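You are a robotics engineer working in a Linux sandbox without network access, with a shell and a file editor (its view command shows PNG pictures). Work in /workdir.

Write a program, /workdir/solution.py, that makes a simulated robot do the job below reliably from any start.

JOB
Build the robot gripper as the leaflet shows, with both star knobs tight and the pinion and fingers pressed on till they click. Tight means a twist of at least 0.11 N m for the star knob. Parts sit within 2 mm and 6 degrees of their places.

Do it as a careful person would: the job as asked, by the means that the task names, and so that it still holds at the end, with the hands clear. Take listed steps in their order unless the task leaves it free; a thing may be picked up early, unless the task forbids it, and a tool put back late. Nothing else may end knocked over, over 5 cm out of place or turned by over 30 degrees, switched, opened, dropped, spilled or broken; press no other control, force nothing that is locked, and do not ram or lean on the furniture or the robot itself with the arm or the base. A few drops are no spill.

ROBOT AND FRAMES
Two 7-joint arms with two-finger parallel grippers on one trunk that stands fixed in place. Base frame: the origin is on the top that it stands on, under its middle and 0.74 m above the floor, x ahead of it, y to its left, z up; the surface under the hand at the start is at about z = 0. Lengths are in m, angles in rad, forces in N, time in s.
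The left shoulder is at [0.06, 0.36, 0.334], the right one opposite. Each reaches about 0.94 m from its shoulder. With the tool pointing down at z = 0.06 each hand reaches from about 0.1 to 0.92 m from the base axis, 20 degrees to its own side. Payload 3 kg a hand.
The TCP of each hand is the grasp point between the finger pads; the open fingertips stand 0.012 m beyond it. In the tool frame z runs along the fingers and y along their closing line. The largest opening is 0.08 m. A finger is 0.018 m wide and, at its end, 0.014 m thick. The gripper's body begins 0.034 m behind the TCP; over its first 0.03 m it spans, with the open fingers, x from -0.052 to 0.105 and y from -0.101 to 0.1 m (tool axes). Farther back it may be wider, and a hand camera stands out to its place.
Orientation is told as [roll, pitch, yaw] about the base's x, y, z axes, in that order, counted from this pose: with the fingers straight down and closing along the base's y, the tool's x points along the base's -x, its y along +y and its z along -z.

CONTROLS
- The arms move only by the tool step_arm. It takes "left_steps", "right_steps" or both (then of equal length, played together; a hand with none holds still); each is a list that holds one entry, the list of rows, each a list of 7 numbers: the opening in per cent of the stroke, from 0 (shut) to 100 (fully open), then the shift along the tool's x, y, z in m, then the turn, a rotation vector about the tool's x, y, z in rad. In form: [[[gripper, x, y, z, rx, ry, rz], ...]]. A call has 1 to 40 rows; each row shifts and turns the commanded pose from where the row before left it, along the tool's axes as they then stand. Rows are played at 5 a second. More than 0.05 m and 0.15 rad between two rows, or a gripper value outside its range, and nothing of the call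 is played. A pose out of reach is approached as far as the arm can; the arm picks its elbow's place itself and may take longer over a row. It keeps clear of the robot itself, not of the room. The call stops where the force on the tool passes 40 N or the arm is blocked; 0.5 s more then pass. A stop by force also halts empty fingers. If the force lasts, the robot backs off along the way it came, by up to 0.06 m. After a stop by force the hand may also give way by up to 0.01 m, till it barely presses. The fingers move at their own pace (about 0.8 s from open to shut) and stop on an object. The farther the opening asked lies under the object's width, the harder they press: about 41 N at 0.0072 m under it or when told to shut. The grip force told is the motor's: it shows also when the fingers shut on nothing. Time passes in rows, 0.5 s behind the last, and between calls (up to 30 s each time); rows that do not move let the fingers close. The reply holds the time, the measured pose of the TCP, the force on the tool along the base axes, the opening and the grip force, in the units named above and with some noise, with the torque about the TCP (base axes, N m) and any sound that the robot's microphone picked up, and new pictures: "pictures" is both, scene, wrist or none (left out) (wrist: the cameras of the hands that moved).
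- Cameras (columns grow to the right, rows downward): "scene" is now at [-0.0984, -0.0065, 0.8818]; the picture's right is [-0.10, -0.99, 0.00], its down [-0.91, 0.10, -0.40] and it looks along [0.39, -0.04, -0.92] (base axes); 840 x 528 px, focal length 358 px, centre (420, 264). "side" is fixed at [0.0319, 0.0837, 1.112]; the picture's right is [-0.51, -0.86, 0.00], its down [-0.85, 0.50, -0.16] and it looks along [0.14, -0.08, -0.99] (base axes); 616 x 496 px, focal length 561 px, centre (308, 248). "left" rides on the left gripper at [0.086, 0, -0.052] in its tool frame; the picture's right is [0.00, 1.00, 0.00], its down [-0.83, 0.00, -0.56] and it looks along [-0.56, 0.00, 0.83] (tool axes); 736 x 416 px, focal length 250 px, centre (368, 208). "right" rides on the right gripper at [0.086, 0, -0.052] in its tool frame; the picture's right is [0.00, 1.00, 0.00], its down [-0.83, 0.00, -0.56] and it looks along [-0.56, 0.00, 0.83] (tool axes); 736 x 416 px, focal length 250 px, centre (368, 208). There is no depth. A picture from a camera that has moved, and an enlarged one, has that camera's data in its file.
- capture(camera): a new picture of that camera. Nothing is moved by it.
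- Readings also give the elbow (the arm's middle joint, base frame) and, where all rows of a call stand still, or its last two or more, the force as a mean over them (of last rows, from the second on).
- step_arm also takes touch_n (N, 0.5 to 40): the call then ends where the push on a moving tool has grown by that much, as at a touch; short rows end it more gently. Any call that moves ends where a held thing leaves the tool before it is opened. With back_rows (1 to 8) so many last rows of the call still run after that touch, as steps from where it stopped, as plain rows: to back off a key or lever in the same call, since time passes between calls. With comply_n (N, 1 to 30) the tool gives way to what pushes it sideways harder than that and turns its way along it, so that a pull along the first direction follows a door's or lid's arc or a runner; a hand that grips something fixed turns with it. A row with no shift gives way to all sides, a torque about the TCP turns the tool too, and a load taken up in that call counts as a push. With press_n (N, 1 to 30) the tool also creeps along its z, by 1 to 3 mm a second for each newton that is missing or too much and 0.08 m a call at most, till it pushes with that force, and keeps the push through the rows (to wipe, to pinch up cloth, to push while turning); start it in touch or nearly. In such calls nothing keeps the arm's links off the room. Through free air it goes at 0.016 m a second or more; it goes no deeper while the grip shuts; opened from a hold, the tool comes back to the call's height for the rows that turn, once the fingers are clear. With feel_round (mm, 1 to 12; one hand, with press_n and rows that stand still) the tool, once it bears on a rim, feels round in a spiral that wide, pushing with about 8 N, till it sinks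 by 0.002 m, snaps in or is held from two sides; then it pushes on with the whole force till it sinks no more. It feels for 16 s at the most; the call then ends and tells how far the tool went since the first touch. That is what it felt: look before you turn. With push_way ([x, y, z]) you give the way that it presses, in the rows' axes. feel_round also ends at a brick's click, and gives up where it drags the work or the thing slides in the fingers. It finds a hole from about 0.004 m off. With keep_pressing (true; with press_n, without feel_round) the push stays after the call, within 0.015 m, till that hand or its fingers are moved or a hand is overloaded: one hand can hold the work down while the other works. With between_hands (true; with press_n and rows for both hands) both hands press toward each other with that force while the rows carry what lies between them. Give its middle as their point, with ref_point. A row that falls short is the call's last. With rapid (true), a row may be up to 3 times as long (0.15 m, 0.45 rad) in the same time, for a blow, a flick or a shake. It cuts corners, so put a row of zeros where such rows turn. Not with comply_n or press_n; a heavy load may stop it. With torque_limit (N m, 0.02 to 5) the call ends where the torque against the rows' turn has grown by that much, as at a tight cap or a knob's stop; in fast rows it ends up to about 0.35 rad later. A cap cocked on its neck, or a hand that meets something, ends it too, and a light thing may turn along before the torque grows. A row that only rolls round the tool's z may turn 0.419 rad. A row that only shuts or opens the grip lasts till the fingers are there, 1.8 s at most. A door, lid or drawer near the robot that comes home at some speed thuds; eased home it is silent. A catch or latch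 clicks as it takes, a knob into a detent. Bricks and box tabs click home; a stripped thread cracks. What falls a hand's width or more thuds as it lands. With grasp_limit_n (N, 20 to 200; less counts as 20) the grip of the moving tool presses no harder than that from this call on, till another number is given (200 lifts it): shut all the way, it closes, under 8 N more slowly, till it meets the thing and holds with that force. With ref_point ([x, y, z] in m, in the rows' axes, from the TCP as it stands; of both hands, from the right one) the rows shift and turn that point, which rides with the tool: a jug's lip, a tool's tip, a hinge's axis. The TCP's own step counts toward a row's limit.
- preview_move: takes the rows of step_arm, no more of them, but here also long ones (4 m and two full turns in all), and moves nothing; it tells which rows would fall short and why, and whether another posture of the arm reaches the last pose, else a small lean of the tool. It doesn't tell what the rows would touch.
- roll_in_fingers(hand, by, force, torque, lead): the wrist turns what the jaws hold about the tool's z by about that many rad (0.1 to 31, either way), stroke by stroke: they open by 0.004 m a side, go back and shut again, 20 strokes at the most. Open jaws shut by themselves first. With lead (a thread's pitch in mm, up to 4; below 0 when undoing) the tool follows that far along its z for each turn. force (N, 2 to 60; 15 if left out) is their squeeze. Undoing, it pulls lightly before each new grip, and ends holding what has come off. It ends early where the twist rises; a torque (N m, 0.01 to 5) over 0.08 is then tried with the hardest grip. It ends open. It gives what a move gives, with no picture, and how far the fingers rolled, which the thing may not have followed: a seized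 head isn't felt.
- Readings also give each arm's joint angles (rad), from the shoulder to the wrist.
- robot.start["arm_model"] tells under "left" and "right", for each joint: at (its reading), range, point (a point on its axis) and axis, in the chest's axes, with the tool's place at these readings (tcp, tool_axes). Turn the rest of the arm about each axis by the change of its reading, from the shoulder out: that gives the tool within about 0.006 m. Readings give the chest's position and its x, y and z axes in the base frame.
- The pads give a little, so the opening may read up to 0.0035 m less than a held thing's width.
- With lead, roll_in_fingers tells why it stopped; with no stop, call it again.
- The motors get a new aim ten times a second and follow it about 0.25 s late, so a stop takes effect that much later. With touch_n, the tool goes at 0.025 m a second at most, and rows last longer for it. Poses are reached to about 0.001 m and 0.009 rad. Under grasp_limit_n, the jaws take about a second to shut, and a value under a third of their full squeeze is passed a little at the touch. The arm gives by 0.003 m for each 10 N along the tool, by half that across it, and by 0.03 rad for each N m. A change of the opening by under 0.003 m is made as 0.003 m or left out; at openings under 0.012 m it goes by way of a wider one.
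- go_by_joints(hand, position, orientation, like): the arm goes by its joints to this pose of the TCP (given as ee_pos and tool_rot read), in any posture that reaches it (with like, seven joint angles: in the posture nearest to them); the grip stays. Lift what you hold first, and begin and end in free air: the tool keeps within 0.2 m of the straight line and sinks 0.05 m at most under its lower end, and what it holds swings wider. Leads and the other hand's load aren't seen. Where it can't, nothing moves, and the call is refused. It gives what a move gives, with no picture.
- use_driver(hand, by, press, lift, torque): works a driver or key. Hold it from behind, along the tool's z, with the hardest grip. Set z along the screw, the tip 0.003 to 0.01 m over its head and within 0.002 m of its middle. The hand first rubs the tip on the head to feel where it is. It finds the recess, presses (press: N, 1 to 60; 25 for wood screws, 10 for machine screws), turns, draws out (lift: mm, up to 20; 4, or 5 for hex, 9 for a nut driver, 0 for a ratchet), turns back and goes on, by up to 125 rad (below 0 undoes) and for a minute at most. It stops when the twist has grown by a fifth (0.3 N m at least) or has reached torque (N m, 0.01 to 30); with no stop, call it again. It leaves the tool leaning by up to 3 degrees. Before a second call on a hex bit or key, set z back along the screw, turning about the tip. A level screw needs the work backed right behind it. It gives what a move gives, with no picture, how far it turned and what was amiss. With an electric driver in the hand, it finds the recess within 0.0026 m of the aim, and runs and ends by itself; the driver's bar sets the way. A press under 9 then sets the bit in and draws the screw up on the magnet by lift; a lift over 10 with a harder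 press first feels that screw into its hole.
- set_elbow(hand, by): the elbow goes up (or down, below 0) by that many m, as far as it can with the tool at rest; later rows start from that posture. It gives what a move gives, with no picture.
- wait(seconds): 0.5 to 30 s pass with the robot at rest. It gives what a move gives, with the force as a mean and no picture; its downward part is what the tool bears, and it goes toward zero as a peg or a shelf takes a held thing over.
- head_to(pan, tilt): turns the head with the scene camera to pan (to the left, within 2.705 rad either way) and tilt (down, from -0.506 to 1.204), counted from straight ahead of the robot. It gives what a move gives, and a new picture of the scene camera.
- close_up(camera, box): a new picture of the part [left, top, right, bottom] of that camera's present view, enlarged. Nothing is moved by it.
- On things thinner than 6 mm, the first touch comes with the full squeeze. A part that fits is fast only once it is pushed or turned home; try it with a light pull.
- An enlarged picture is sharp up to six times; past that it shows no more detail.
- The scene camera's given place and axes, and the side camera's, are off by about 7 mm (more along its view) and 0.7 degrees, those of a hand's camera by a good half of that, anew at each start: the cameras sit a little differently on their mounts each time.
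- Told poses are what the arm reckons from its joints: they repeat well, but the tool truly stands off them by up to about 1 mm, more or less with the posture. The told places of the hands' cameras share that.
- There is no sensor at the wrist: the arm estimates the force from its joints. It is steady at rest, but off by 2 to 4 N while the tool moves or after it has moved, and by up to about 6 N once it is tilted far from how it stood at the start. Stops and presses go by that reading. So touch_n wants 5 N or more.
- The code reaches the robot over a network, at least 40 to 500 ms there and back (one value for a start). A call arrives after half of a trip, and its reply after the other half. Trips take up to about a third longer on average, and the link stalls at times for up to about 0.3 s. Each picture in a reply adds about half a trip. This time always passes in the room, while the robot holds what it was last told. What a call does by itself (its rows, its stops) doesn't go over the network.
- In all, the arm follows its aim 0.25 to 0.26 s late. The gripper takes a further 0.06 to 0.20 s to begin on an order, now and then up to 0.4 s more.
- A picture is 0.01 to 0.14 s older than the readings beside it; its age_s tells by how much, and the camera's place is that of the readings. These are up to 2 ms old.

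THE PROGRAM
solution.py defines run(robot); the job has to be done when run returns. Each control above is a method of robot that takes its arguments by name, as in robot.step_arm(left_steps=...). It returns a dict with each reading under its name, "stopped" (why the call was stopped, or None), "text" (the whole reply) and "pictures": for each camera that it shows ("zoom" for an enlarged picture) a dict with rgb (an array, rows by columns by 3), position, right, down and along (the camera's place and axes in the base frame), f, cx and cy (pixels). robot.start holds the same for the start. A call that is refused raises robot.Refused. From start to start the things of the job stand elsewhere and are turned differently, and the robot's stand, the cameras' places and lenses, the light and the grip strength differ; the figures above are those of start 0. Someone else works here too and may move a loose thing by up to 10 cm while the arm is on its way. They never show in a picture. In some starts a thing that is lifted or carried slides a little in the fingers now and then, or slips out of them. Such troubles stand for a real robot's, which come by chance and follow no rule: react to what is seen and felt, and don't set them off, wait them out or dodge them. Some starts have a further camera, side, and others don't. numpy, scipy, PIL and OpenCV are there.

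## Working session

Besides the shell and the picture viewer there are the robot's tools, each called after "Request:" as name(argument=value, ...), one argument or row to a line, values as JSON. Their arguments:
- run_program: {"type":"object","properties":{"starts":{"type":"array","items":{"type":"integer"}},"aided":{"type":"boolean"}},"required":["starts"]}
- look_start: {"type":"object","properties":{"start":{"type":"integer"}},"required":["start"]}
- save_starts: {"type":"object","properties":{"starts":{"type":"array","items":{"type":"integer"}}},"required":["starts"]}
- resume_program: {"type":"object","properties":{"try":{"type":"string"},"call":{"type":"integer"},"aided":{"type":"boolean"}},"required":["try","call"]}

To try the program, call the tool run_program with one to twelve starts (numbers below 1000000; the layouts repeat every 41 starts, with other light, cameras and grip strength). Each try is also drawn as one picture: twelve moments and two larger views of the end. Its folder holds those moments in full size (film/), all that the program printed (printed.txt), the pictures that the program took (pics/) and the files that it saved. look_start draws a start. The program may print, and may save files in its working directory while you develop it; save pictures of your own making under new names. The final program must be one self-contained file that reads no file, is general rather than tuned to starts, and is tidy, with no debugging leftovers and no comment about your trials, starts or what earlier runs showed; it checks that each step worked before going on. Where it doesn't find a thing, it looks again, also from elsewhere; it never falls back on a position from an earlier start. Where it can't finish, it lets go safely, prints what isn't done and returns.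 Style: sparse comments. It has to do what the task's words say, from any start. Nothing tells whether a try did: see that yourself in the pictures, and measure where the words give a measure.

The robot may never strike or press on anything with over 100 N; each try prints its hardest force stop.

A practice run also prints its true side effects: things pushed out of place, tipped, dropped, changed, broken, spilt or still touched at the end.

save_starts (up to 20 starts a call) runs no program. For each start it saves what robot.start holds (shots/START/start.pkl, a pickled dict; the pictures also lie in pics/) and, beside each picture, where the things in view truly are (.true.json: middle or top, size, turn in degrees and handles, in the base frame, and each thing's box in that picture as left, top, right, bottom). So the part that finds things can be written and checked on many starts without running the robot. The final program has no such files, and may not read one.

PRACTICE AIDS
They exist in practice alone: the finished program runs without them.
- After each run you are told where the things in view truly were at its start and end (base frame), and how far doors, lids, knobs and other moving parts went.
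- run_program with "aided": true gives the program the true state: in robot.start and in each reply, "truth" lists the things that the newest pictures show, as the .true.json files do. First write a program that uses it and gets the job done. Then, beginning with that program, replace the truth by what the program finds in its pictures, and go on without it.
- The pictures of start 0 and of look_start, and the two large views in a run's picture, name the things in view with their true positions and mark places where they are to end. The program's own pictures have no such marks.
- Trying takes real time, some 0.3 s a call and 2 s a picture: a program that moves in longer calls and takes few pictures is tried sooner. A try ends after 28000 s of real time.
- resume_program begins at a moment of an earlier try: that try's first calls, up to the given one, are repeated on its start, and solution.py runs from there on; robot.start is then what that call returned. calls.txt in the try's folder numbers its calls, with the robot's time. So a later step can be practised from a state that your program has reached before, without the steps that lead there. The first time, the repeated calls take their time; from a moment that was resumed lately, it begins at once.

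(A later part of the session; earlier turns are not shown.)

```bash
cd /workdir; cat src/70_handling.py
```

```text
# ---------------------------------------------------------------- taking parts up and setting them down

RISE = 0.07
HOME = np.array([0.33, 0.0, 0.0])
Grip = namedtuple("Grip", "T width cost put rest", defaults=(0.0, np.eye(4), np.eye(4)))
Pick = namedtuple("Pick", "cost arm thing T grip back q")

# The point, closing line and width for turning a part over or moving it aside.
PINCHES = {"body": [((x, 0, 35), Y, 56) for x in (0, 25, -25)],
           "servo": [((0, 0, 24), Y, 20), ((0, 0, 27), X, 54)],
           "pinion": [((0, 0, 4), rz(PI / 16) @ Y, 26.2)],
           "rack": [((0, 0, 9), X, 72), ((30, 0, 31), X, 9), ((30, 0, 31), Y, 7), ((0, 1.6, 9), Y, 13.4), ((-28, 1.6, 9), Y, 13.4)],
           "spacer": [((0, 0, 13.5), Y, 12)],
           "cover": [((x, 0, 10), Y, 56) for x in (0, 25, -25, 50, -50)],
           "knob": [((0, 0, 8.6), X, 21), ((0, 0, 8.6), Y, 18.4)],
           "finger": [((0, 0, 42), Y, 14), ((0, 0, 42), X, 8), ((0, 19, 8), Z, 16), ((0, 9.2, 8), Y, 34.5)],
           "tip": [((0, 0, 14), X, 14.7), ((0, 0, 14), Y, 20.6)]}
LEANS = list(itertools.product([0] + [s * a for a in (15, *range(25, 66, 5)) for s in (1, -1)], (0, 7, -7, 14, -14, 21, -21), [0]))
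FLIPS = list(itertools.product(range(-55, 56, 4), [0], (0, 6, 12)))


def pad_height(T, width):
    """How high the jaws' lowest corner is over the table."""
    return T[2, 3] + 12.3 * MM * T[2, 2] - 9.3 * MM * abs(T[2, 0]) - (width / 2 + 0.02) * abs(T[2, 1])


def palm_height(T):
    return (put(T, PALM_BALLS[:, :3])[:, 2] - PALM_BALLS[:, 3]).min()


def regrips(kind, T):
    """Grips by which a part that lies as in T can be set down the same way up, or more upright."""
    shape, up, found = SHAPES[kind], T[2, :3], []
    bulk = [box(at(), *b) for b in BULK[kind]]
    for (point, axis, width), rest in itertools.product(PINCHES[kind], RESTS[kind][kind == "cover":]):
        goal = rest[2, :3]
        plain = up @ goal > 0.98
        if max(abs(axis @ up), abs(axis @ goal)) > 0.3 or not (plain or goal[2] > up[2] + 0.5) or up @ goal < -0.5:
            continue
        rest = pose(-put(rest, shape.middle) * [1, 1, 0]) @ rest
        for (tilt, roll, short), y in itertools.product(np.radians(LEANS if plain else FLIPS), (axis, -axis)):
            z = -turn(y * tilt) @ unit(up - y * (y @ up))
            G = pose(np.array(point) * MM, turn(np.cross(y, up) * roll) @ np.c_[np.cross(y, z), y, z])
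            leaning = grounded(shape, rest @ pose(R=turn(y * short * np.sign(np.cross(up, goal) @ y))))
            for S in (T, leaning):
                height = min(pad_height(S @ G, width * MM), palm_height(S @ G) - MM if plain else 1)
                G[:3, 3] += unit(S[2, :3] - y * (y @ S[2, :3])) * max(1.5 * MM - height, 0)
            room = min(palm_height(T @ G), palm_height(leaning @ G))
            # Each pad has to meet the part well inside its own edges.
            pads = put(G, [(0, s * (width / 2 - 1) * MM, z * MM) for s in (1, -1) for z in (0, 5, 10)])
            if (room > 2 * MM and (clearance(bulk, put(G, PALM_BALLS[:, :3])) > PALM_BALLS[:, 3] + MM).all()
                    and clearance(bulk, pads).reshape(2, 3).min(1).max() < 3 * MM):
                cost = abs(tilt) * plain + 15 * abs(roll) + 6 * short + max(1 - room / 0.01, 0)
                found.append(Grip(G, width * MM, cost + abs(point[0]) / 100 + abs(axis @ X) * 0.3, leaning, rest))
    return found


def rubs(thing):
    """Grips by which the shut fingertips bear on top of a thing, if it has a broad top."""
    B, half = thing.boxes()[0]
    top, found = B[:3, 3] + UP * (np.abs(B[2, :3]) @ half), []
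    if top[2] > put(thing.T, thing.shape.corners)[:, 2].max() - 3 * MM:
        for yaw, tilt in itertools.product(np.arange(16) * PI / 8, np.radians((0, 20, -20, 30, -30, 40, -40, 50, -50))):
            G = pose(top, rz(yaw) @ turn(Y * tilt) @ DOWN)
            found.append(Grip(inv(thing.T) @ G @ at(9.3 * np.sign(G[2, 0]), 0, -12.3), 0.0, abs(tilt)))
    return found


class Handler(Scout):
    def picks(self, thing, T, choices, enough=8):
        """Some ways to take the thing from the pose T by these (cost, arm, grip), the best first."""
        spins, spaces, options, found = SPINS.get(thing.kind, 1) if abs(T[2, 2]) > 0.98 else 1, {}, [], []
        T = lifted(T, max(-put(T, thing.shape.corners)[:, 2].min(), 0))
        for (cost, arm, grip), spin in itertools.product(choices, range(spins)):
            S = T @ at(yaw=2 * PI * spin / spins)
            G = lifted(S @ grip.T, max(MM - pad_height(S @ grip.T, grip.width), 0))
            spaces.setdefault((arm, grip.width), []).append((cost + grip.cost, S, G, grip))
        for (arm, width), group in spaces.items():
            space = self.space(arm, width + 12 * MM, [thing])
            rooms = space.tool_room([G for _, _, G, _ in group])
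            options += [(cost + tightness(room), arm, space, *rest) for room, (cost, *rest) in zip(rooms, group) if room > MM]
        for _, arm, space, S, G, grip in sorted(options, key=lambda o: o[0])[:40 * enough]:
            if sum(pick.arm is arm for pick in found) < enough:
                for cost, back, q in itertools.islice(self.ways_out(arm, space, thing, S, G), 1):
                    cost += min(c for c, a, g in choices if a is arm and g is grip) + grip.cost + self.effort(arm, q)
                    found.append(Pick(cost, arm, thing, S, grip._replace(T=inv(S) @ G), back, q))
        return sorted(found, key=lambda p: p.cost)

    def ways_out(self, arm, space, thing, T, G):
        """Yields (cost, way, posture) for straight ways up from a grip, from whose end the thing is in view."""
        if not len(postures(arm.hand, G)):
            return
        load = filling(thing.boxes(T))
        for slant in (0, 0.6, -0.6, 1.05, -1.05):
            back = turn(G[:3, 1] * slant) @ UP * (RISE + 0.025 * abs(slant))
            x, y, z = put(inv(pose(back) @ G @ CAMERA), put(T, thing.shape.middle))
            if abs(x) < z and abs(y) < 0.65 * z and space.gap(carried(pose(back), load)) > 0:
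                lane = space.lane(G, back)
                if lane:
                    yield lane[0] + abs(slant), back, lane[1]

    def crowding(self, thing, places):
        """What it costs to have the thing at these (x, y, heading), among the other things."""
        long = thing.kind in ("body", "cover")
        ways = np.c_[np.cos(places[:, 2]), np.sin(places[:, 2]), 0 * places[:, 2]]
        spine = (places * [1, 1, 0] + UP * 0.01)[:, None] + ways[:, None] * np.linspace(-0.05, 0.05, 5)[:, None] * long
        cost = np.zeros(len(places))
        for other in self.everything([thing]):
            gap = clearance(other.boxes(), spine).min(1) - (0.032 if long else thing.shape.radius)
            reach = 0.11 if other.kind in ("body", "finger", "leaflet", "carton") else 0.06
            cost += np.where(gap > 0.012, 2 * np.maximum(1 - gap / reach, 0) ** 2, np.inf)
        return cost

    def free_places(self, thing):
        """(cost, frame) for some free places on the table."""
        places = np.array(list(itertools.product(np.arange(0.2, 0.47, 0.02), np.arange(-0.4, 0.41, 0.02),
                                                 np.arange(12) * PI / 6)))
        away = np.linalg.norm(places[:, :2] - HOME[:2], axis=1)
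        if thing.kind == "body":
            cost = 60 * away ** 2 + 0.6 * np.cos(places[:, 2]) ** 2
        else:
            cost = 4 * away ** 2 + np.linalg.norm(places[:, :2] - thing.middle[:2], axis=1)
        cost += self.crowding(thing, places)
        found = []
        while len(found) < 72 and cost.min() < np.inf:
            x, y, yaw = places[cost.argmin()]
            found.append((cost.min(), pose((x, y, 0), rz(yaw))))
            cost[(np.abs(places - (x, y, yaw)) < (0.07, 0.07, 0.1)).all(1)] = np.inf
        return found

    def berths(self, arm, thing, grip, places):
        """(cost, frame, posture) for those places at which a thing in that grip can be set down."""
        space = self.space(arm, grip.width + 12 * MM, [thing])
        lanes = [(cost, F, space.lane(self.landing(F, grip, grip.T), UP * RISE)) for cost, F in places]
        return [(cost + lane[0], F, lane[1]) for cost, F, lane in lanes if lane]

    @staticmethod
    def landing(frame, grip, G):
        T = frame @ grip.put @ G
        return lifted(T, max(MM - pad_height(T, grip.width), 0))

    def plan_shift(self, thing, prospect):
        """The best (pick, frame, posture) to move a thing to a pose whose prospect is not None."""
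        grips, places, options, plans, prospects = regrips(thing.kind, thing.T), self.free_places(thing), [], [], {}
        for arm, rises in itertools.product(self.arms, (True, False)):
            choices = [(5 * (not arm.calibrated), arm, grip) for grip in grips
                       if (grip.rest[2, 2] > thing.T[2, 2] + 0.3) == rises]
            for pick in self.picks(thing, thing.T, choices)[:4 if rises else 2]:
                options += [(pick.cost + cost + 0.12 * dist(pick.q, q) + 3 * (1 - pick.grip.rest[2, 2]), pick, F, q)
                            for cost, F, q in self.berths(arm, thing, pick.grip, places)]
        for cost, pick, F, q in sorted(options, key=lambda o: o[0]):
            key = (F @ pick.grip.rest).tobytes()
            if key not in prospects:
                prospects[key] = prospect(F @ pick.grip.rest)
            if prospects[key] is not None:
                plans.append((cost + prospects[key], pick, F, q))
            if len(plans) > 4 or len(prospects) > 40:
                break
        note("  shift", thing.kind, len(grips), len(options), len(prospects), [round(p[0], 1) for p in plans])  #DEV
        return min(plans, key=lambda p: p[0])[1:] if plans else None

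    def shift(self, thing, prospect):
        """Turns or moves a thing, and tells whether it found a way to try."""
        plan = self.plan_shift(thing, prospect)
        if plan and self.take(plan[0]):
            self.put_down(plan[0].arm, plan[0].grip, *plan[1:])
        return bool(plan)

    def approach(self, pick):
        """Goes over a thing, and gives the pick as it is from close by, with the picture; None if it doesn't suit."""
        arm, thing = pick.arm, pick.thing
        self.calibrate(arm)
        arm.jaws(pick.grip.width + 12 * MM)
        self.engage(arm, pick.q)
        steep = self.identify(arm, thing)
        self.glance(arm)
        for again in self.picks(thing, thing.T, [(0, arm, pick.grip)], 16) if thing.T[2, :3] @ pick.T[2, :3] > 0.98 else ():
            way = offset(arm.T, pose(again.back) @ again.T @ again.grip.T)
            if dist(way[:3]) < 0.04 and dist(way[3:]) < 0.6 and apart(arm.hand, again.q, arm.q) < 0.2:
                thing.T = again.T
                return again, steep
        return None

    @staticmethod
    def descend(pick, goal):
        arm, top = pick.arm, pose(0.85 * pick.back) @ goal
        arm.play(arm.line(arm.aim, top, 0.02) + arm.line(top, goal, 0.005), touch_n=12)
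        if dist(arm.T[:3, 3], goal[:3, 3]) > 3 * MM:
            arm.barred.append(pick.T @ pick.grip.T)
            raise Trouble(f"something is in the way next to the {pick.thing.kind}")

    def take(self, pick):
        close = self.approach(pick)
        if close:
            self.grasp(*close)
        return bool(close)

    def plan_drag(self, thing, prospect):
        """The best (pick, way) to draw a thing over the table to a pose whose prospect is not None."""
        picks = self.picks(thing, thing.T, [(0, arm, grip) for grip in rubs(thing) for arm in self.arms])[:4]
        for length in (0.008, 0.014, 0.022, 0.035, 0.05, 0.07) if picks else ():
            ways = [rz(a) @ X * length for a in np.arange(12) * PI / 6]
            costs = [(prospect(pose(way) @ thing.T), way * (1 + 0.004 / length)) for way in ways]
            for _, way in sorted((c for c in costs if c[0] is not None), key=lambda c: c[0]):
                for pick in picks:
                    if self.space(pick.arm, 0.0, [thing]).lane(pick.T @ pick.grip.T, way):
                        return pick, way
        return None

    def drag(self, thing, prospect):
        """Draws a thing out of a corner with the fingertips, and tells whether it found a way to try."""
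        plan = self.plan_drag(thing, prospect)
        close = plan and self.approach(plan[0])
        if close:
            pick, way, arm = close[0], plan[1], plan[0].arm
            arm.shut(0.0)
            self.descend(pick, lifted(pick.T @ pick.grip.T, 5 * MM))
            arm.glide(lifted(arm.aim, -9 * MM), 0.001, touch_n=6)
            arm.play([lifted(arm.aim, -1.5 * MM)] + arm.line(arm.aim, pose(way - UP * 1.5 * MM) @ arm.aim, 0.003))
            thing.T = pose(way) @ thing.T
            arm.rise(RISE)
            arm.jaws(0.04)
            self.identify(arm, thing)
        return bool(plan)

    def grasp(self, pick, steep):
        arm, thing, grip = pick.arm, pick.thing, pick.grip
        self.descend(pick, thing.T @ grip.T)
        low = arm.look(thing.points(), 0.004)
        thing.T, _ = triangulate(steep, low, thing.shape, thing.T, thing.spin)
        snap("low_" + thing.kind, low, [(thing.shape, thing.T)])  #DEV
        aside = ((thing.T @ grip.T)[:3, 3] - arm.T[:3, 3]) * [1, 1, 0]
        if dist(aside) > 1.5 * MM:
            arm.glide(pose(aside) @ arm.aim, 0.005)
        if not arm.shut(grip.width):
            raise Trouble(f"the jaws didn't get hold of the {thing.kind}")
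        view = arm.look(thing.points(), 0.004)
        T, quality = slide(view, thing.shape, thing.T, 0.0025, thing.spin, sink=0)
        snap("shut_" + thing.kind, view, [(thing.shape, T)])  #DEV
        note("  shut", thing.kind, arm.width, round(quality, 2), mm(offset(thing.T, T)), "hold", mm(offset(inv(grip.T), inv(view.tool) @ T)))  #DEV
        if thing.kind == "cover" and T[2, 3] > 6 * MM:
            self.clutter.append(Clutter(lifted(T, -T[2, 3]), (0.072, 0.072, 0.012)))
        self.things.remove(thing)
        arm.load, arm.hold, arm.grip = thing, inv(view.tool) @ (T if quality > 0.15 else thing.T), grip
        arm.glide(pose(pick.back) @ arm.aim)

    def has_slid(self, arm):
        """Whether a picture shows the held part elsewhere in the jaws than it was."""
        shape = merged([(arm.load.shape, arm.hold)])
        view = arm.look(arm.load.points(arm.T @ arm.hold), 0.006)
        view.screens.pop()
        _, still = refine([view], shape, view.tool, np.full(6, 1e-6))
        T, moved = locate(view, shape, view.tool, (0.003, 0, 0.006, 0, 0.12, 0), (0.003, 0.0005, 0.006, 0.003, 0.12, 0.01))
        before, after = (view.project(put(S, shape.P)) for S in (view.tool, T))
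        slip = np.linalg.norm(after - before, axis=1).mean() / view.scale(put(T, shape.middle))
        snap("held_" + arm.load.kind, view, [(shape, T)])  #DEV
        note("  held", arm.load.kind, round(still, 2), round(moved, 2), mm(slip), mm(offset(view.tool, T)), "w", arm.width)  #DEV
        return moved > still + (0.05 if slip > 0.6 * MM else 0.2)

    def let_go(self, arm, spare):
        width, arm.load, arm.aim = arm.grip.width, None, arm.T
        arm.jaws(width + spare)

    def put_down(self, arm, grip, frame, q):
        thing = arm.load
        self.engage(arm, q)
        goal = self.landing(frame, grip, inv(arm.hold))
        top, near = lifted(goal, RISE - 0.01), lifted(goal, 8 * MM)
        arm.play(arm.line(arm.aim, top, 0.02) + arm.line(top, near, 0.005), touch_n=10)
        arm.glide(lifted(goal, -2 * MM), 0.001, touch_n=6)
        note("  put", thing.kind, mm(offset(goal, arm.T)), "height", mm(arm.T[2, 3] - goal[2, 3]), arm.read("contact_force"))  #DEV
        if arm.T[2, 3] - goal[2, 3] > 0.012:
            self.clutter.append(Clutter(frame, (0.04, 0.04, 0.03)))
            raise Trouble(f"something is in the way under the {thing.kind}")
        thing.T = frame @ grip.rest
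        self.things.append(thing)
        self.let_go(arm, 12 * MM)
        arm.rise(RISE)

    def put_aside(self, arm):
        """Sets what an arm holds on a free place."""
        arm.load.T = arm.T @ arm.hold
        berths = self.berths(arm, arm.load, arm.grip, self.free_places(arm.load))
        if not berths:
            raise Trouble(f"there is no free place for the {arm.load.kind}")
        _, frame, q = min(berths, key=lambda b: b[0] + self.effort(arm, b[2]))
        self.put_down(arm, arm.grip, frame, q)
```

```bash
cd /workdir; cat src/75_plan.py src/90_run.py
```

```text
# ---------------------------------------------------------------- the leaflet's steps and the ways to do them

def from_above(x, y, z, width, yaws=(0,)):
    return [Grip(at(x, y, z, yaw) @ pose(R=DOWN), width * MM) for yaw in yaws]


# Each part's seat in the body's frame, and the step whose part carries it.
Step = namedtuple("Step", "kind seat parent", defaults=(0,))
STEPS = [Step("body", at()), Step("servo", at(-10, 0, 4)), Step("pinion", at(0, 0, 38)),
         Step("rack", at(0, -19, 30)), Step("rack", at(0, 19, 30, PI)),
         Step("spacer", at(64, 0, 30)), Step("spacer", at(-64, 0, 30)), Step("cover", at(0, 0, 48)),
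         Step("knob", at(64, 0, 53)), Step("knob", at(-64, 0, 53)),
         Step("finger", at(30, 0, 54, PI), 3), Step("finger", at(-30, 0, 54), 4),
         Step("tip", at(30, 0, 86, PI), 10), Step("tip", at(-30, 0, 86), 11)]
KNOBS = [n for n, step in enumerate(STEPS) if step.kind == "knob"]

# Heights over the seat in mm: where the part meets the work, how far the hand lowers it, and below which it is in.
Fit = namedtuple("Fit", "grips meets lowest inside touch")
FITS = {"servo": Fit(from_above(0, 0, 38, 20, (0, PI)), 27, 8.5, 11, 12),
        "pinion": Fit(from_above(0, 0, 13, 26.2, [PI / 16]), 8, -1, 4.5, 8),
        "rack": Fit(from_above(30, 0, 30.5, 7, (0, PI)), 16, -0.5, 2.5, 12),
        "spacer": Fit(from_above(0, 0, 20, 12), 30, 0.5, 3, 12),
        "cover": Fit(from_above(0, 0, 10, 56), 18, 0, 2.5, 12),
        "knob": Fit(from_above(0, 0, 17, 18.4), 7, 2, 6.5, 5),
        "finger": Fit(from_above(0, 0, 28.6, 14, (0, PI)), 12, -1, 8, 10),
        "tip": Fit(from_above(0, 0, 22, 20.6) + from_above(0, 0, 22, 14.7, [PI / 2]), 24, -1, 19, 12)}

# Where the shut fingertips press a part home.
THUMBS = {"servo": from_above(-8, 0, 45.4, 0, (0, PI)), "pinion": from_above(0, 0, 20.3, 0),
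          "finger": from_above(0, 20, 28.3, 0, (PI / 2, -PI / 2)), "tip": from_above(0, 0, 40.3, 0, (0, PI / 2))}

# How one hand holds the cover while the other rolls the knob at its +x end to and fro.
HOLDS = [at(-66, 0, 50) @ pose(R=turn((0, -math.radians(tilt), 0)) @ rz(side) @ DOWN)
         for side, tilts in ((PI, (55, 65, 75)), (0, (25, 35, 45))) for tilt in tilts]
HOLD_LANE = 0.05
AWKWARD = 2.8
STROKE = PI / 2
ROLLS = np.linspace(0, STROKE, 4)

Way = namedtuple("Way", "cost arm grip seat q")
Team = namedtuple("Team", "cost arm start q hold holder_q")


class Planner(Handler):
    def used_by(self, n):
        """The things that are off the table by step n."""
        return [t for t in self.things if t.kind in {s.kind for s in STEPS[:n]} - {STEPS[n].kind}]

    def way_in(self, n, T, arm, grip):
        """The best way for a hand with that grip down to a seat of a body at T, or None."""
        kind, spins, found = STEPS[n].kind, SPINS.get(STEPS[n].kind, 1), []
        space = self.space(arm, grip.width + 8 * MM, self.used_by(n))
        for spin in range(0, spins, math.ceil(spins / 8)):
            seat = STEPS[n].seat @ at(yaw=2 * PI * spin / spins)
            lane = space.lane(T @ seat @ grip.T, UP * (FITS[kind].meets + 50) * MM)
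            stroke = FULL_STROKE
            if lane and kind == "knob":
                stroke = space.free_roll(nearest(arm.hand, T @ seat @ grip.T, lane[1])[0])
            if lane and stroke > 2:
                found.append(Way(lane[0] + 0.4 * (FULL_STROKE - stroke) + self.effort(arm, lane[1]), arm, grip, seat, lane[1]))
        return min(found, key=lambda way: way.cost, default=None)

    def ways_in(self, n, T, grips):
        return [way for way in (self.way_in(n, T, arm, grip) for arm in self.arms for grip in grips) if way]

    def team(self, n, T):
        """The best way for one hand to roll a knob of a body at T while the other holds the far end, or None."""
        end, skip, options, teams = at(yaw=PI * (STEPS[n].seat[0, 3] < 0)), self.used_by(n), [], []
        for arm in (arm for arm in self.arms if (T @ end)[1, 0] * np.sign(FOOT[arm.hand][1]) > 0.2):
            space = self.space(arm, 0.03, skip)
            for start in (end @ at(64, 0, 71, yaw) @ pose(R=DOWN) for yaw in np.arange(12) * PI / 6):
                path = [lifted(T @ start, RISE)] + [T @ start @ at(yaw=a) for a in ROLLS]
                stance = space.tool_room(path).min() > 6 * MM and space.stance(path)
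                options += [(*stance, arm, start, path)] if stance else []
        for cost, q, arm, start, path in sorted(options, key=lambda o: o[0]):
            if any(team.cost < cost + 0.5 for team in teams):
                break
            Q = [p for S, a in zip(path, (0, *ROLLS)) for p in nearest(arm.hand, S, q + a * np.eye(7)[6])]
            beside = [balls.reshape(-1, 4) for balls in arm_balls(arm.hand, np.array(Q), hand_balls(0.03))]
            space = self.space(self.other(arm), 0.075, skip, beside)
            lanes = [(space.lane(T @ end @ H, -HOLD_LANE * (T @ end @ H)[:3, 2]), end @ H) for H in HOLDS]
            teams += [Team(cost + lane[0], arm, start, q, hold, lane[1]) for lane, hold in lanes if lane]
        return min((team for team in teams if team.cost < AWKWARD), key=lambda team: team.cost, default=None)

    def site_cost(self, T):
        """How awkward the worst of the remaining steps is with the body at T; None if one can't be done."""
        worst = 0.0
        for n in range(len(self.body.members), len(STEPS)):
            costs = [way.cost for way in self.ways_in(n, T, FITS[STEPS[n].kind].grips)]
            if not costs:
                return None
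            worst = max(worst, min(costs))
        for n in KNOBS[max(len(self.body.members) - 1 - KNOBS[0], 0):]:
            team = self.team(n, T)
            if not team and len(self.body.members) > KNOBS[0]:
                return None
            worst = max(worst, team.cost if team else 2 * AWKWARD)
        return worst

    def good_site(self, T):
        cost = self.site_cost(T)
        return cost if cost is not None and cost < AWKWARD else None

    def move_body(self):
        if len(self.body.members) > 10 or not self.shift(self.body, self.site_cost):
            raise Trouble("there is no way to bring the body to a better place")

    def prospect(self, thing, choices, T):
        """The cost of going on with a thing once it lies at T, or None."""
        if T[2, 2] < 0.98:
            choices = [(2, arm, grip) for grip in regrips(thing.kind, T) if grip.rest[2, 2] > T[2, 2] + 0.3
                       for arm in self.arms]
        return min((pick.cost for pick in self.picks(thing, T, choices, 2)), default=None)

    def make_room(self, thing, prospect):
        """Looks closer at a thing that no hand gets to, draws it out of its corner, or moves a neighbour away."""
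        for arm in self.hover(thing.middle, 0.12, 1) if thing.source else ():
            self.calibrate(arm) if not arm.calibrated else self.identify(arm, thing)
            return self.glance(arm)
        probe_ball = np.array([[*thing.middle[:2], 0.05, 0.0]])
        cornered = min(self.space(arm, 0.0, self.things).gap(probe_ball) for arm in self.arms) < 0.11
        if cornered and self.drag(thing, prospect):
            return None
        gaps = {t: clearance(t.boxes(), thing.middle) for t in self.things if t not in (thing, self.body)}
        for other in sorted((t for t in gaps if gaps[t] < 0.13), key=gaps.get):
            if self.shift(other, lambda T: 0.0 if dist(T[:3, 3], thing.middle) > 0.15 else None):
                return None
        if clearance(self.body.boxes(), thing.middle) > 0.13:
            raise Trouble(f"no hand gets to the {thing.kind}")
        return self.move_body()

    def fetch(self, n):
        """Takes a part for step n in a grip that suits its seat, and gives the arm that has it."""
        kind = STEPS[n].kind
        for _ in range(10):
            choices = [way[:3] for way in self.ways_in(n, self.body.T, FITS[kind].grips)]
            things = self.loose(kind)
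            things = [t for t in things if t.T[2, 3] > 0.025] or [t for t in things if t.merit > 0.45] or things
            picks = [pick for t in things if t.upright for pick in self.picks(t, t.T, choices)]
            if not choices:
                self.move_body()
            elif not things:
                self.search(kind)
            elif picks:
                pick = min(picks, key=lambda p: p.cost)
                if self.take(pick):
                    return pick.arm
            elif not any(self.shift(t, partial(self.prospect, t, choices)) for t in things):
                thing = max(things, key=lambda t: t.source is not None)
                self.make_room(thing, partial(self.prospect, thing, choices))
        raise Trouble(f"no way was found to take a {kind}")


# ---------------------------------------------------------------- the whole job

MISHAPS = (Trouble, ValueError, ArithmeticError, IndexError, cv2.error)


class Job(Builder):
    def back_off(self):
        """Opens the jaws that carry nothing, and lifts the hands out of the work."""
        for arm in self.arms:
            arm.aim = arm.T
            if not arm.load and arm.opening == 0:
                arm.jaws(arm.width + 0.008)
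            load = filling(arm.load.boxes(arm.hold) if arm.load else [])
            if arm.T[2, 3] < 0.2 and self.space(arm, arm.width, load=load).tool_room(arm.T) < 0.02:
                arm.rise(RISE)

    def recover(self, trouble):
        place = getattr(trouble, "place", None)
        self.back_off()
        if self.body and self.body not in self.things + [arm.load for arm in self.arms]:
            self.find_body(place)
        elif place is not None:
            self.search(trouble.kind, place)
        elif self.body:
            self.glance(min(self.arms, key=lambda arm: arm.T[2, 3]), clutter=True)
        for arm in self.arms:
            if arm.load:
                self.put_aside(arm)

    def persist(self, step, attempts=8):
        """Tries a step till it works, and gives the last trouble if it never does."""
        trouble = None
        for arm in self.arms:
            arm.barred = []
        for _ in range(attempts):
            try:
                if trouble:
                    self.recover(trouble)
                step()
                return None
            except MISHAPS as mishap:
                trouble = mishap
                dump(self, "trouble")  #DEV
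                say("TROUBLE", repr(mishap), "" if isinstance(mishap, Trouble) else __import__("traceback").format_exc())  #DEV
        return trouble

    def withdraw(self):
        """Leaves both hands empty and away from the work."""
        self.back_off()
        for arm in self.arms:
            if arm.load:
                self.put_aside(arm)
        for arm in sorted(self.arms, key=lambda arm: -arm.T[2, 3]):
            self.park(arm)

    def set_down_here(self):
        for arm in self.arms:
            if arm.load:
                arm.glide(lifted(arm.T, -arm.T[2, 3]), 0.004, touch_n=8)
                self.let_go(arm, 0.012)
                arm.rise(RISE)

    def tasks(self):
        found = [("finding the kit", self.prepare)]
        for n, step in enumerate(STEPS[1:], 1):
            found.append((f"fitting a {step.kind}", partial(self.fit, n)))
            if step.kind == "knob":
                found.append(("tightening a knob", partial(self.tighten, n)))
        return found


def run(robot):
    job = Job(robot)
    tasks = job.tasks()
    tasks = resumed(job, tasks)  #DEV
    for k, (name, step) in enumerate(tasks):
        checkpoint(job, name, len(tasks) - k)  #DEV
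        trouble = job.persist(step)
        if trouble:
            print(f"Stopped, since {trouble}. Not done: {', '.join(name for name, _ in tasks[k:])}.")
            break
    else:
        print("The gripper is built.")
    if job.persist(job.withdraw, 2):
        job.persist(job.set_down_here, 1)
        print("The arms could not be parked.")
```

```bash
cd /workdir; cat src/80_build.py
```

```text
# ---------------------------------------------------------------- building

PECKS = [(0, 0), (1.2, 0), (-1.2, 0), (0, 1.2), (0, -1.2), (2.4, 0), (-2.4, 0)]
CLICKING = ("pinion", "finger")
LOOSE = ("rack", "spacer", "cover")
PITCH = 0.8


class Builder(Planner):
    def __init__(self, robot):
        super().__init__(robot)
        self.clicks, self.slides = 0, 0

    def find_body(self, near=None):
        if not self.loose("body"):
            self.search("body", near)
        found = max(self.loose("body"), key=lambda t: t.merit)
        self.body = self.body or found
        self.body.T, self.body.source = found.T, found.source
        self.things = [t for t in self.things if t is not found] + [self.body]

    def prepare(self):
        """Finds the kit, and sees to it that the body stands where both hands can work on it."""
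        if not self.body:
            self.survey()
            self.find_body()
        self.calibrate(min(self.arms, key=lambda arm: dist(FOOT[arm.hand], self.body.middle)))
        for _ in range(3):
            cost = self.site_cost(self.body.T)
            say("site", self.body.middle, round(heading(self.body.T), 2), cost)  #DEV
            if cost is None:
                self.move_body()
            elif cost < AWKWARD or not self.shift(self.body, self.good_site):
                break
        for arm in self.arms:
            self.calibrate(arm)

    def see_body(self, arm):
        """Measures the body anew, and gives the picture; it has to be about where the hand was sent for."""
        before = self.body.T
        view = self.identify(arm, self.body)
        moved = offset(before, self.body.T)
        if dist(moved[:3]) > 0.02 or dist(moved[3:]) > 0.3:
            raise Trouble("the body has moved")
        return view

    def measure(self, view, n, ranges):
        """Where a picture shows the part of step n, in the body's frame, and how well."""
        body, screens = self.body, view.screens
        kind, seat = body.members[n]
        view.screens = screens + [(SHAPES[k], body.T @ S) for m, (k, S) in enumerate(body.members) if m != n]
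        T, quality = locate(view, SHAPES[kind], body.T @ seat, ranges, 2 * np.array(ranges))
        snap("member_" + kind, view, [(SHAPES[kind], T)])  #DEV
        note("  member", kind, round(quality, 2), mm(offset(body.T @ STEPS[n].seat, T)))  #DEV
        view.screens = screens
        return inv(body.T) @ T, quality

    def line_up(self, arm, n):
        """Brings a held part just over its seat, and gives the seat."""
        body, (kind, _, parent) = self.body, STEPS[n]
        way = self.way_in(n, body.T, arm, arm.grip)
        if not way:
            raise Trouble(f"the {arm.hand} hand can't get to the {kind}'s seat")
        self.engage(arm, way.q)
        steep, seat = self.see_body(arm), way.seat
        if parent:
            S, quality = self.measure(steep, parent, (0.004, 0.002, 0, 0, 0, 0))
            S = S if quality > 0.25 else body.members[parent][1]
            seat = pose((S - STEPS[parent].seat)[:3, 3] * [1, 1, 0]) @ seat
        if arm.settle(lifted(body.T @ seat, (FITS[kind].meets + 5) * MM) @ inv(arm.hold), 0.005, touch_n=12)["stopped"]:
            raise Trouble(f"the {kind} met something over its seat")
        if self.has_slid(arm) and self.slides < 2:
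            self.slides += 1
            raise Trouble(f"the {kind} slid in the jaws")
        if kind != "cover":
            low = arm.look(body.points(), 0.0)
            body.T, _ = triangulate(steep, low, body.shape, body.T, body.spin)
            snap("near_" + kind, low, [(body.shape, body.T)])  #DEV
        return seat

    def sink(self, arm, seat):
        """Lowers the held part into its seat; where it catches, tries again a little to the side."""
        kind = arm.load.kind
        fit, goal = FITS[kind], self.body.T @ seat @ inv(arm.hold)
        for x, y in PECKS:
            aim = goal @ at(x, y)
            arm.settle(lifted(aim, (fit.meets + 2) * MM))
            arm.glide(lifted(aim, fit.lowest * MM), np.clip(fit.meets / 16, 0.7, 1.5) * MM, touch_n=fit.touch)
            note("  in", kind, x, y, mm(offset(self.body.T @ seat, arm.T @ arm.hold)), arm.read("contact_force"))  #DEV
            if arm.T[2, 3] - goal[2, 3] < fit.inside * MM:
                return
        raise Trouble(f"the {kind} doesn't go in")

    def press(self, arm, kind):
        """Presses harder and harder till the part clicks, or once if it isn't one that does."""
        for force in (14, 22, 30) if kind in CLICKING else (16,):
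            arm.play([arm.aim] * 9, press_n=force)
            note("  press", kind, force, mm(arm.T[2, 3]), arm.read("contact_force"), arm.width)  #DEV
            if self.link.clicks > self.clicks:
                break
        arm.ease()

    def wind(self, arm, n):
        """Starts a knob on its thread, bearing lightly on it."""
        arm.glide(lifted(arm.aim, -1.5 * MM))
        arm.roll(self.space(arm, 0.027, self.used_by(n)).free_roll(arm.q))

    def mount(self, n):
        kind, self.clicks = STEPS[n].kind, self.link.clicks
        arm = self.fetch(n)
        seat = self.line_up(arm, n)
        self.sink(arm, seat)
        self.body.set_member(n, kind, lifted(seat, 4.5 * MM * (kind == "knob")))
        arm.load, self.slides = None, 0
        if kind == "knob":
            self.wind(arm, n)
        elif kind in CLICKING + ("tip",):
            self.press(arm, kind)
        self.let_go(arm, 8 * MM)
        arm.rise(RISE)

    def inspect(self, n, limit):
        """Tells whether the part of step n lies less than limit over its seat, looking from elsewhere if need be."""
        body, (kind, seat, _) = self.body, STEPS[n]
        P, seen = put(body.T @ seat, SHAPES[kind].middle), None
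        spin = {"spacer": 0, "knob": PI / 6, "pinion": 0.1}.get(kind, 0.03)
        along, aside = (0.006, 0.002) if kind == "rack" else (0.002, max(limit, 0.003))
        near = [arm for arm in self.arms if dist(arm.T[:3, 3], P + UP * RISE) < 0.06]
        for arm in itertools.chain(near, self.hover(P, 0.1, 2)):
            S, quality = self.measure(self.identify(arm, body), n, (along, 0.002, 0.005, 0, 0, spin))
            seen = S if quality > 0.25 else seen
            if quality > 0.25 and S[2, 3] - seat[2, 3] < limit and dist(S[:2, 3], seat[:2, 3]) < aside:
                if kind == "knob":
                    body.set_member(n, kind, pose((*seat[:2, 3], S[2, 3]), S[:3, :3]))
                return True
        if n == len(body.members) - 1 and (seen is None or kind in LOOSE):
            body.drop_member()
            self.things += [] if seen is None else [Thing(kind, body.T @ seen)]
            raise Lost(f"the {kind} isn't in its seat", kind, P * [1, 1, 0] if seen is None else None)
        return False

    def go_over(self, n, grips):
        """Brings an empty hand over a seat, and gives its way and its picture of the body."""
        ways = self.ways_in(n, self.body.T, grips)
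        if not ways:
            self.move_body()
            raise Trouble(f"no hand got to the {STEPS[n].kind}")
        way = min(ways, key=lambda way: way.cost)
        way.arm.jaws(0.027)
        self.engage(way.arm, way.q)
        return way, self.see_body(way.arm)

    def thumb(self, n):
        """Presses a part home with the shut fingertips, and tells whether they went all the way down."""
        kind, height = STEPS[n].kind, 1.0
        (_, arm, grip, seat, _), _ = self.go_over(n, THUMBS[kind])
        arm.shut(0.0)
        goal = self.body.T @ pose(self.body.members[n][1][:3, 3], seat[:3, :3]) @ grip.T
        if not arm.glide(lifted(goal, FITS[kind].inside * MM + 0.004), 0.005, touch_n=12)["stopped"]:
            arm.glide(lifted(goal, -4 * MM), 0.001, touch_n=8)
            self.press(arm, kind)
            if kind in CLICKING and self.link.clicks == self.clicks:
                arm.glide(lifted(arm.T, -0.016), 0.0015, touch_n=39)
            height = arm.T[2, 3] - goal[2, 3]
            note("  thumb", kind, mm(height))  #DEV
        arm.rise(RISE)
        arm.jaws(0.04)
        return self.link.clicks > self.clicks if kind in CLICKING else height < 1.5 * MM

    def fit(self, n):
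        """Does step n, or what is left of it, and checks it."""
        kind = STEPS[n].kind
        if len(self.body.members) == n:
            self.mount(n)
        if kind in CLICKING:
            home = self.inspect(n, 8 * MM) and self.link.clicks > self.clicks
        else:
            home = self.inspect(n, (8 if kind == "knob" else 2.2) * MM)
        if not home and not (kind in THUMBS and self.thumb(n) and self.inspect(n, 8 * MM)):
            raise Trouble(f"the {kind} doesn't go home")

    def twist(self, arm, start, force, torque):
        """Rolls a knob by one stroke from that pose of the hand, and tells whether the twist rose to the torque."""
        if arm.settle(start, 0.028)["stopped"]:
            raise Trouble("the jaws don't get round the knob")
        reply = self.link.call("roll_in_fingers", hand=arm.hand, by=STROKE, force=force, torque=torque, lead=PITCH)
        note("  twist", force, torque, mm(offset(start, arm.T)), np.round(arm.q, 2), [(t["centre"][2], t["yaw"]) for t in _S["truth"] if t["name"] in ("star knob", "gripper body") and t["centre"][2] > 0.02])  #DEV
        arm.aim = arm.T
        arm.jaws(0.028)
        return "rose to the torque" in reply["text"]

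    def screw_down(self, arm, n, start):
        """Runs a knob down, then tells whether the hardest grip feels it tight too, or turns it no further."""
        seat = STEPS[n].seat
        height, headings = self.body.members[n][1][2, 3] - seat[2, 3], []
        for k in range(40):
            if self.twist(arm, lifted(start, max(height - k * PITCH * MM * STROKE / (2 * PI), 0)), 15, 0.14):
                break
        self.body.set_member(n, "knob", seat)
        for _ in range(5):
            if self.twist(arm, start, 60, 0.17):
                return True
            arm.glide(lifted(arm.aim, 0.018))
            view = arm.look(put(self.body.T @ seat, SHAPES["knob"].corners), 0.012)
            S, quality = self.measure(view, n, (0.001, 0.001, 0.003, 0, 0, PI / 6))
            headings.append(heading(S) if quality > 0.25 else math.nan)
            if len(headings) > 1 and abs(wrap(headings[-1] - headings[-2], PI / 3)) < 0.12:
                return True
        return False

    def tighten(self, n):
        """Screws a knob down while the other hand keeps the body from turning."""
        body, team = self.body, self.team(n, self.body.T)
        if not team:
            self.move_body()
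            raise Trouble("the hands didn't get to the knob together")
        arm, holder = team.arm, self.other(team.arm)
        arm.jaws(0.028)
        holder.jaws(0.075)
        self.engage(arm, team.q)
        self.see_body(arm)
        self.travel(holder, team.holder_q)
        if holder.glide(body.T @ team.hold, 0.005, touch_n=12)["stopped"] or not holder.shut(0.056):
            raise Trouble("the other hand doesn't get hold of the cover")
        steep = self.see_body(arm)
        if arm.glide(lifted(body.T @ team.start, 0.018), 0.005, touch_n=12)["stopped"]:
            raise Trouble("something is in the way over the knob")
        body.T, _ = triangulate(steep, arm.look(body.points(), 0.0), body.shape, body.T, body.spin)
        tight = self.screw_down(arm, n, body.T @ team.start)
        arm.rise(RISE)
        holder.jaws(0.075)
        holder.glide(nudge(holder.aim, (0, 0, -HOLD_LANE, 0, 0, 0)))
        if not tight or not self.inspect(n, 2 * MM):
            raise Trouble("the knob doesn't come down tight on the cover")
```

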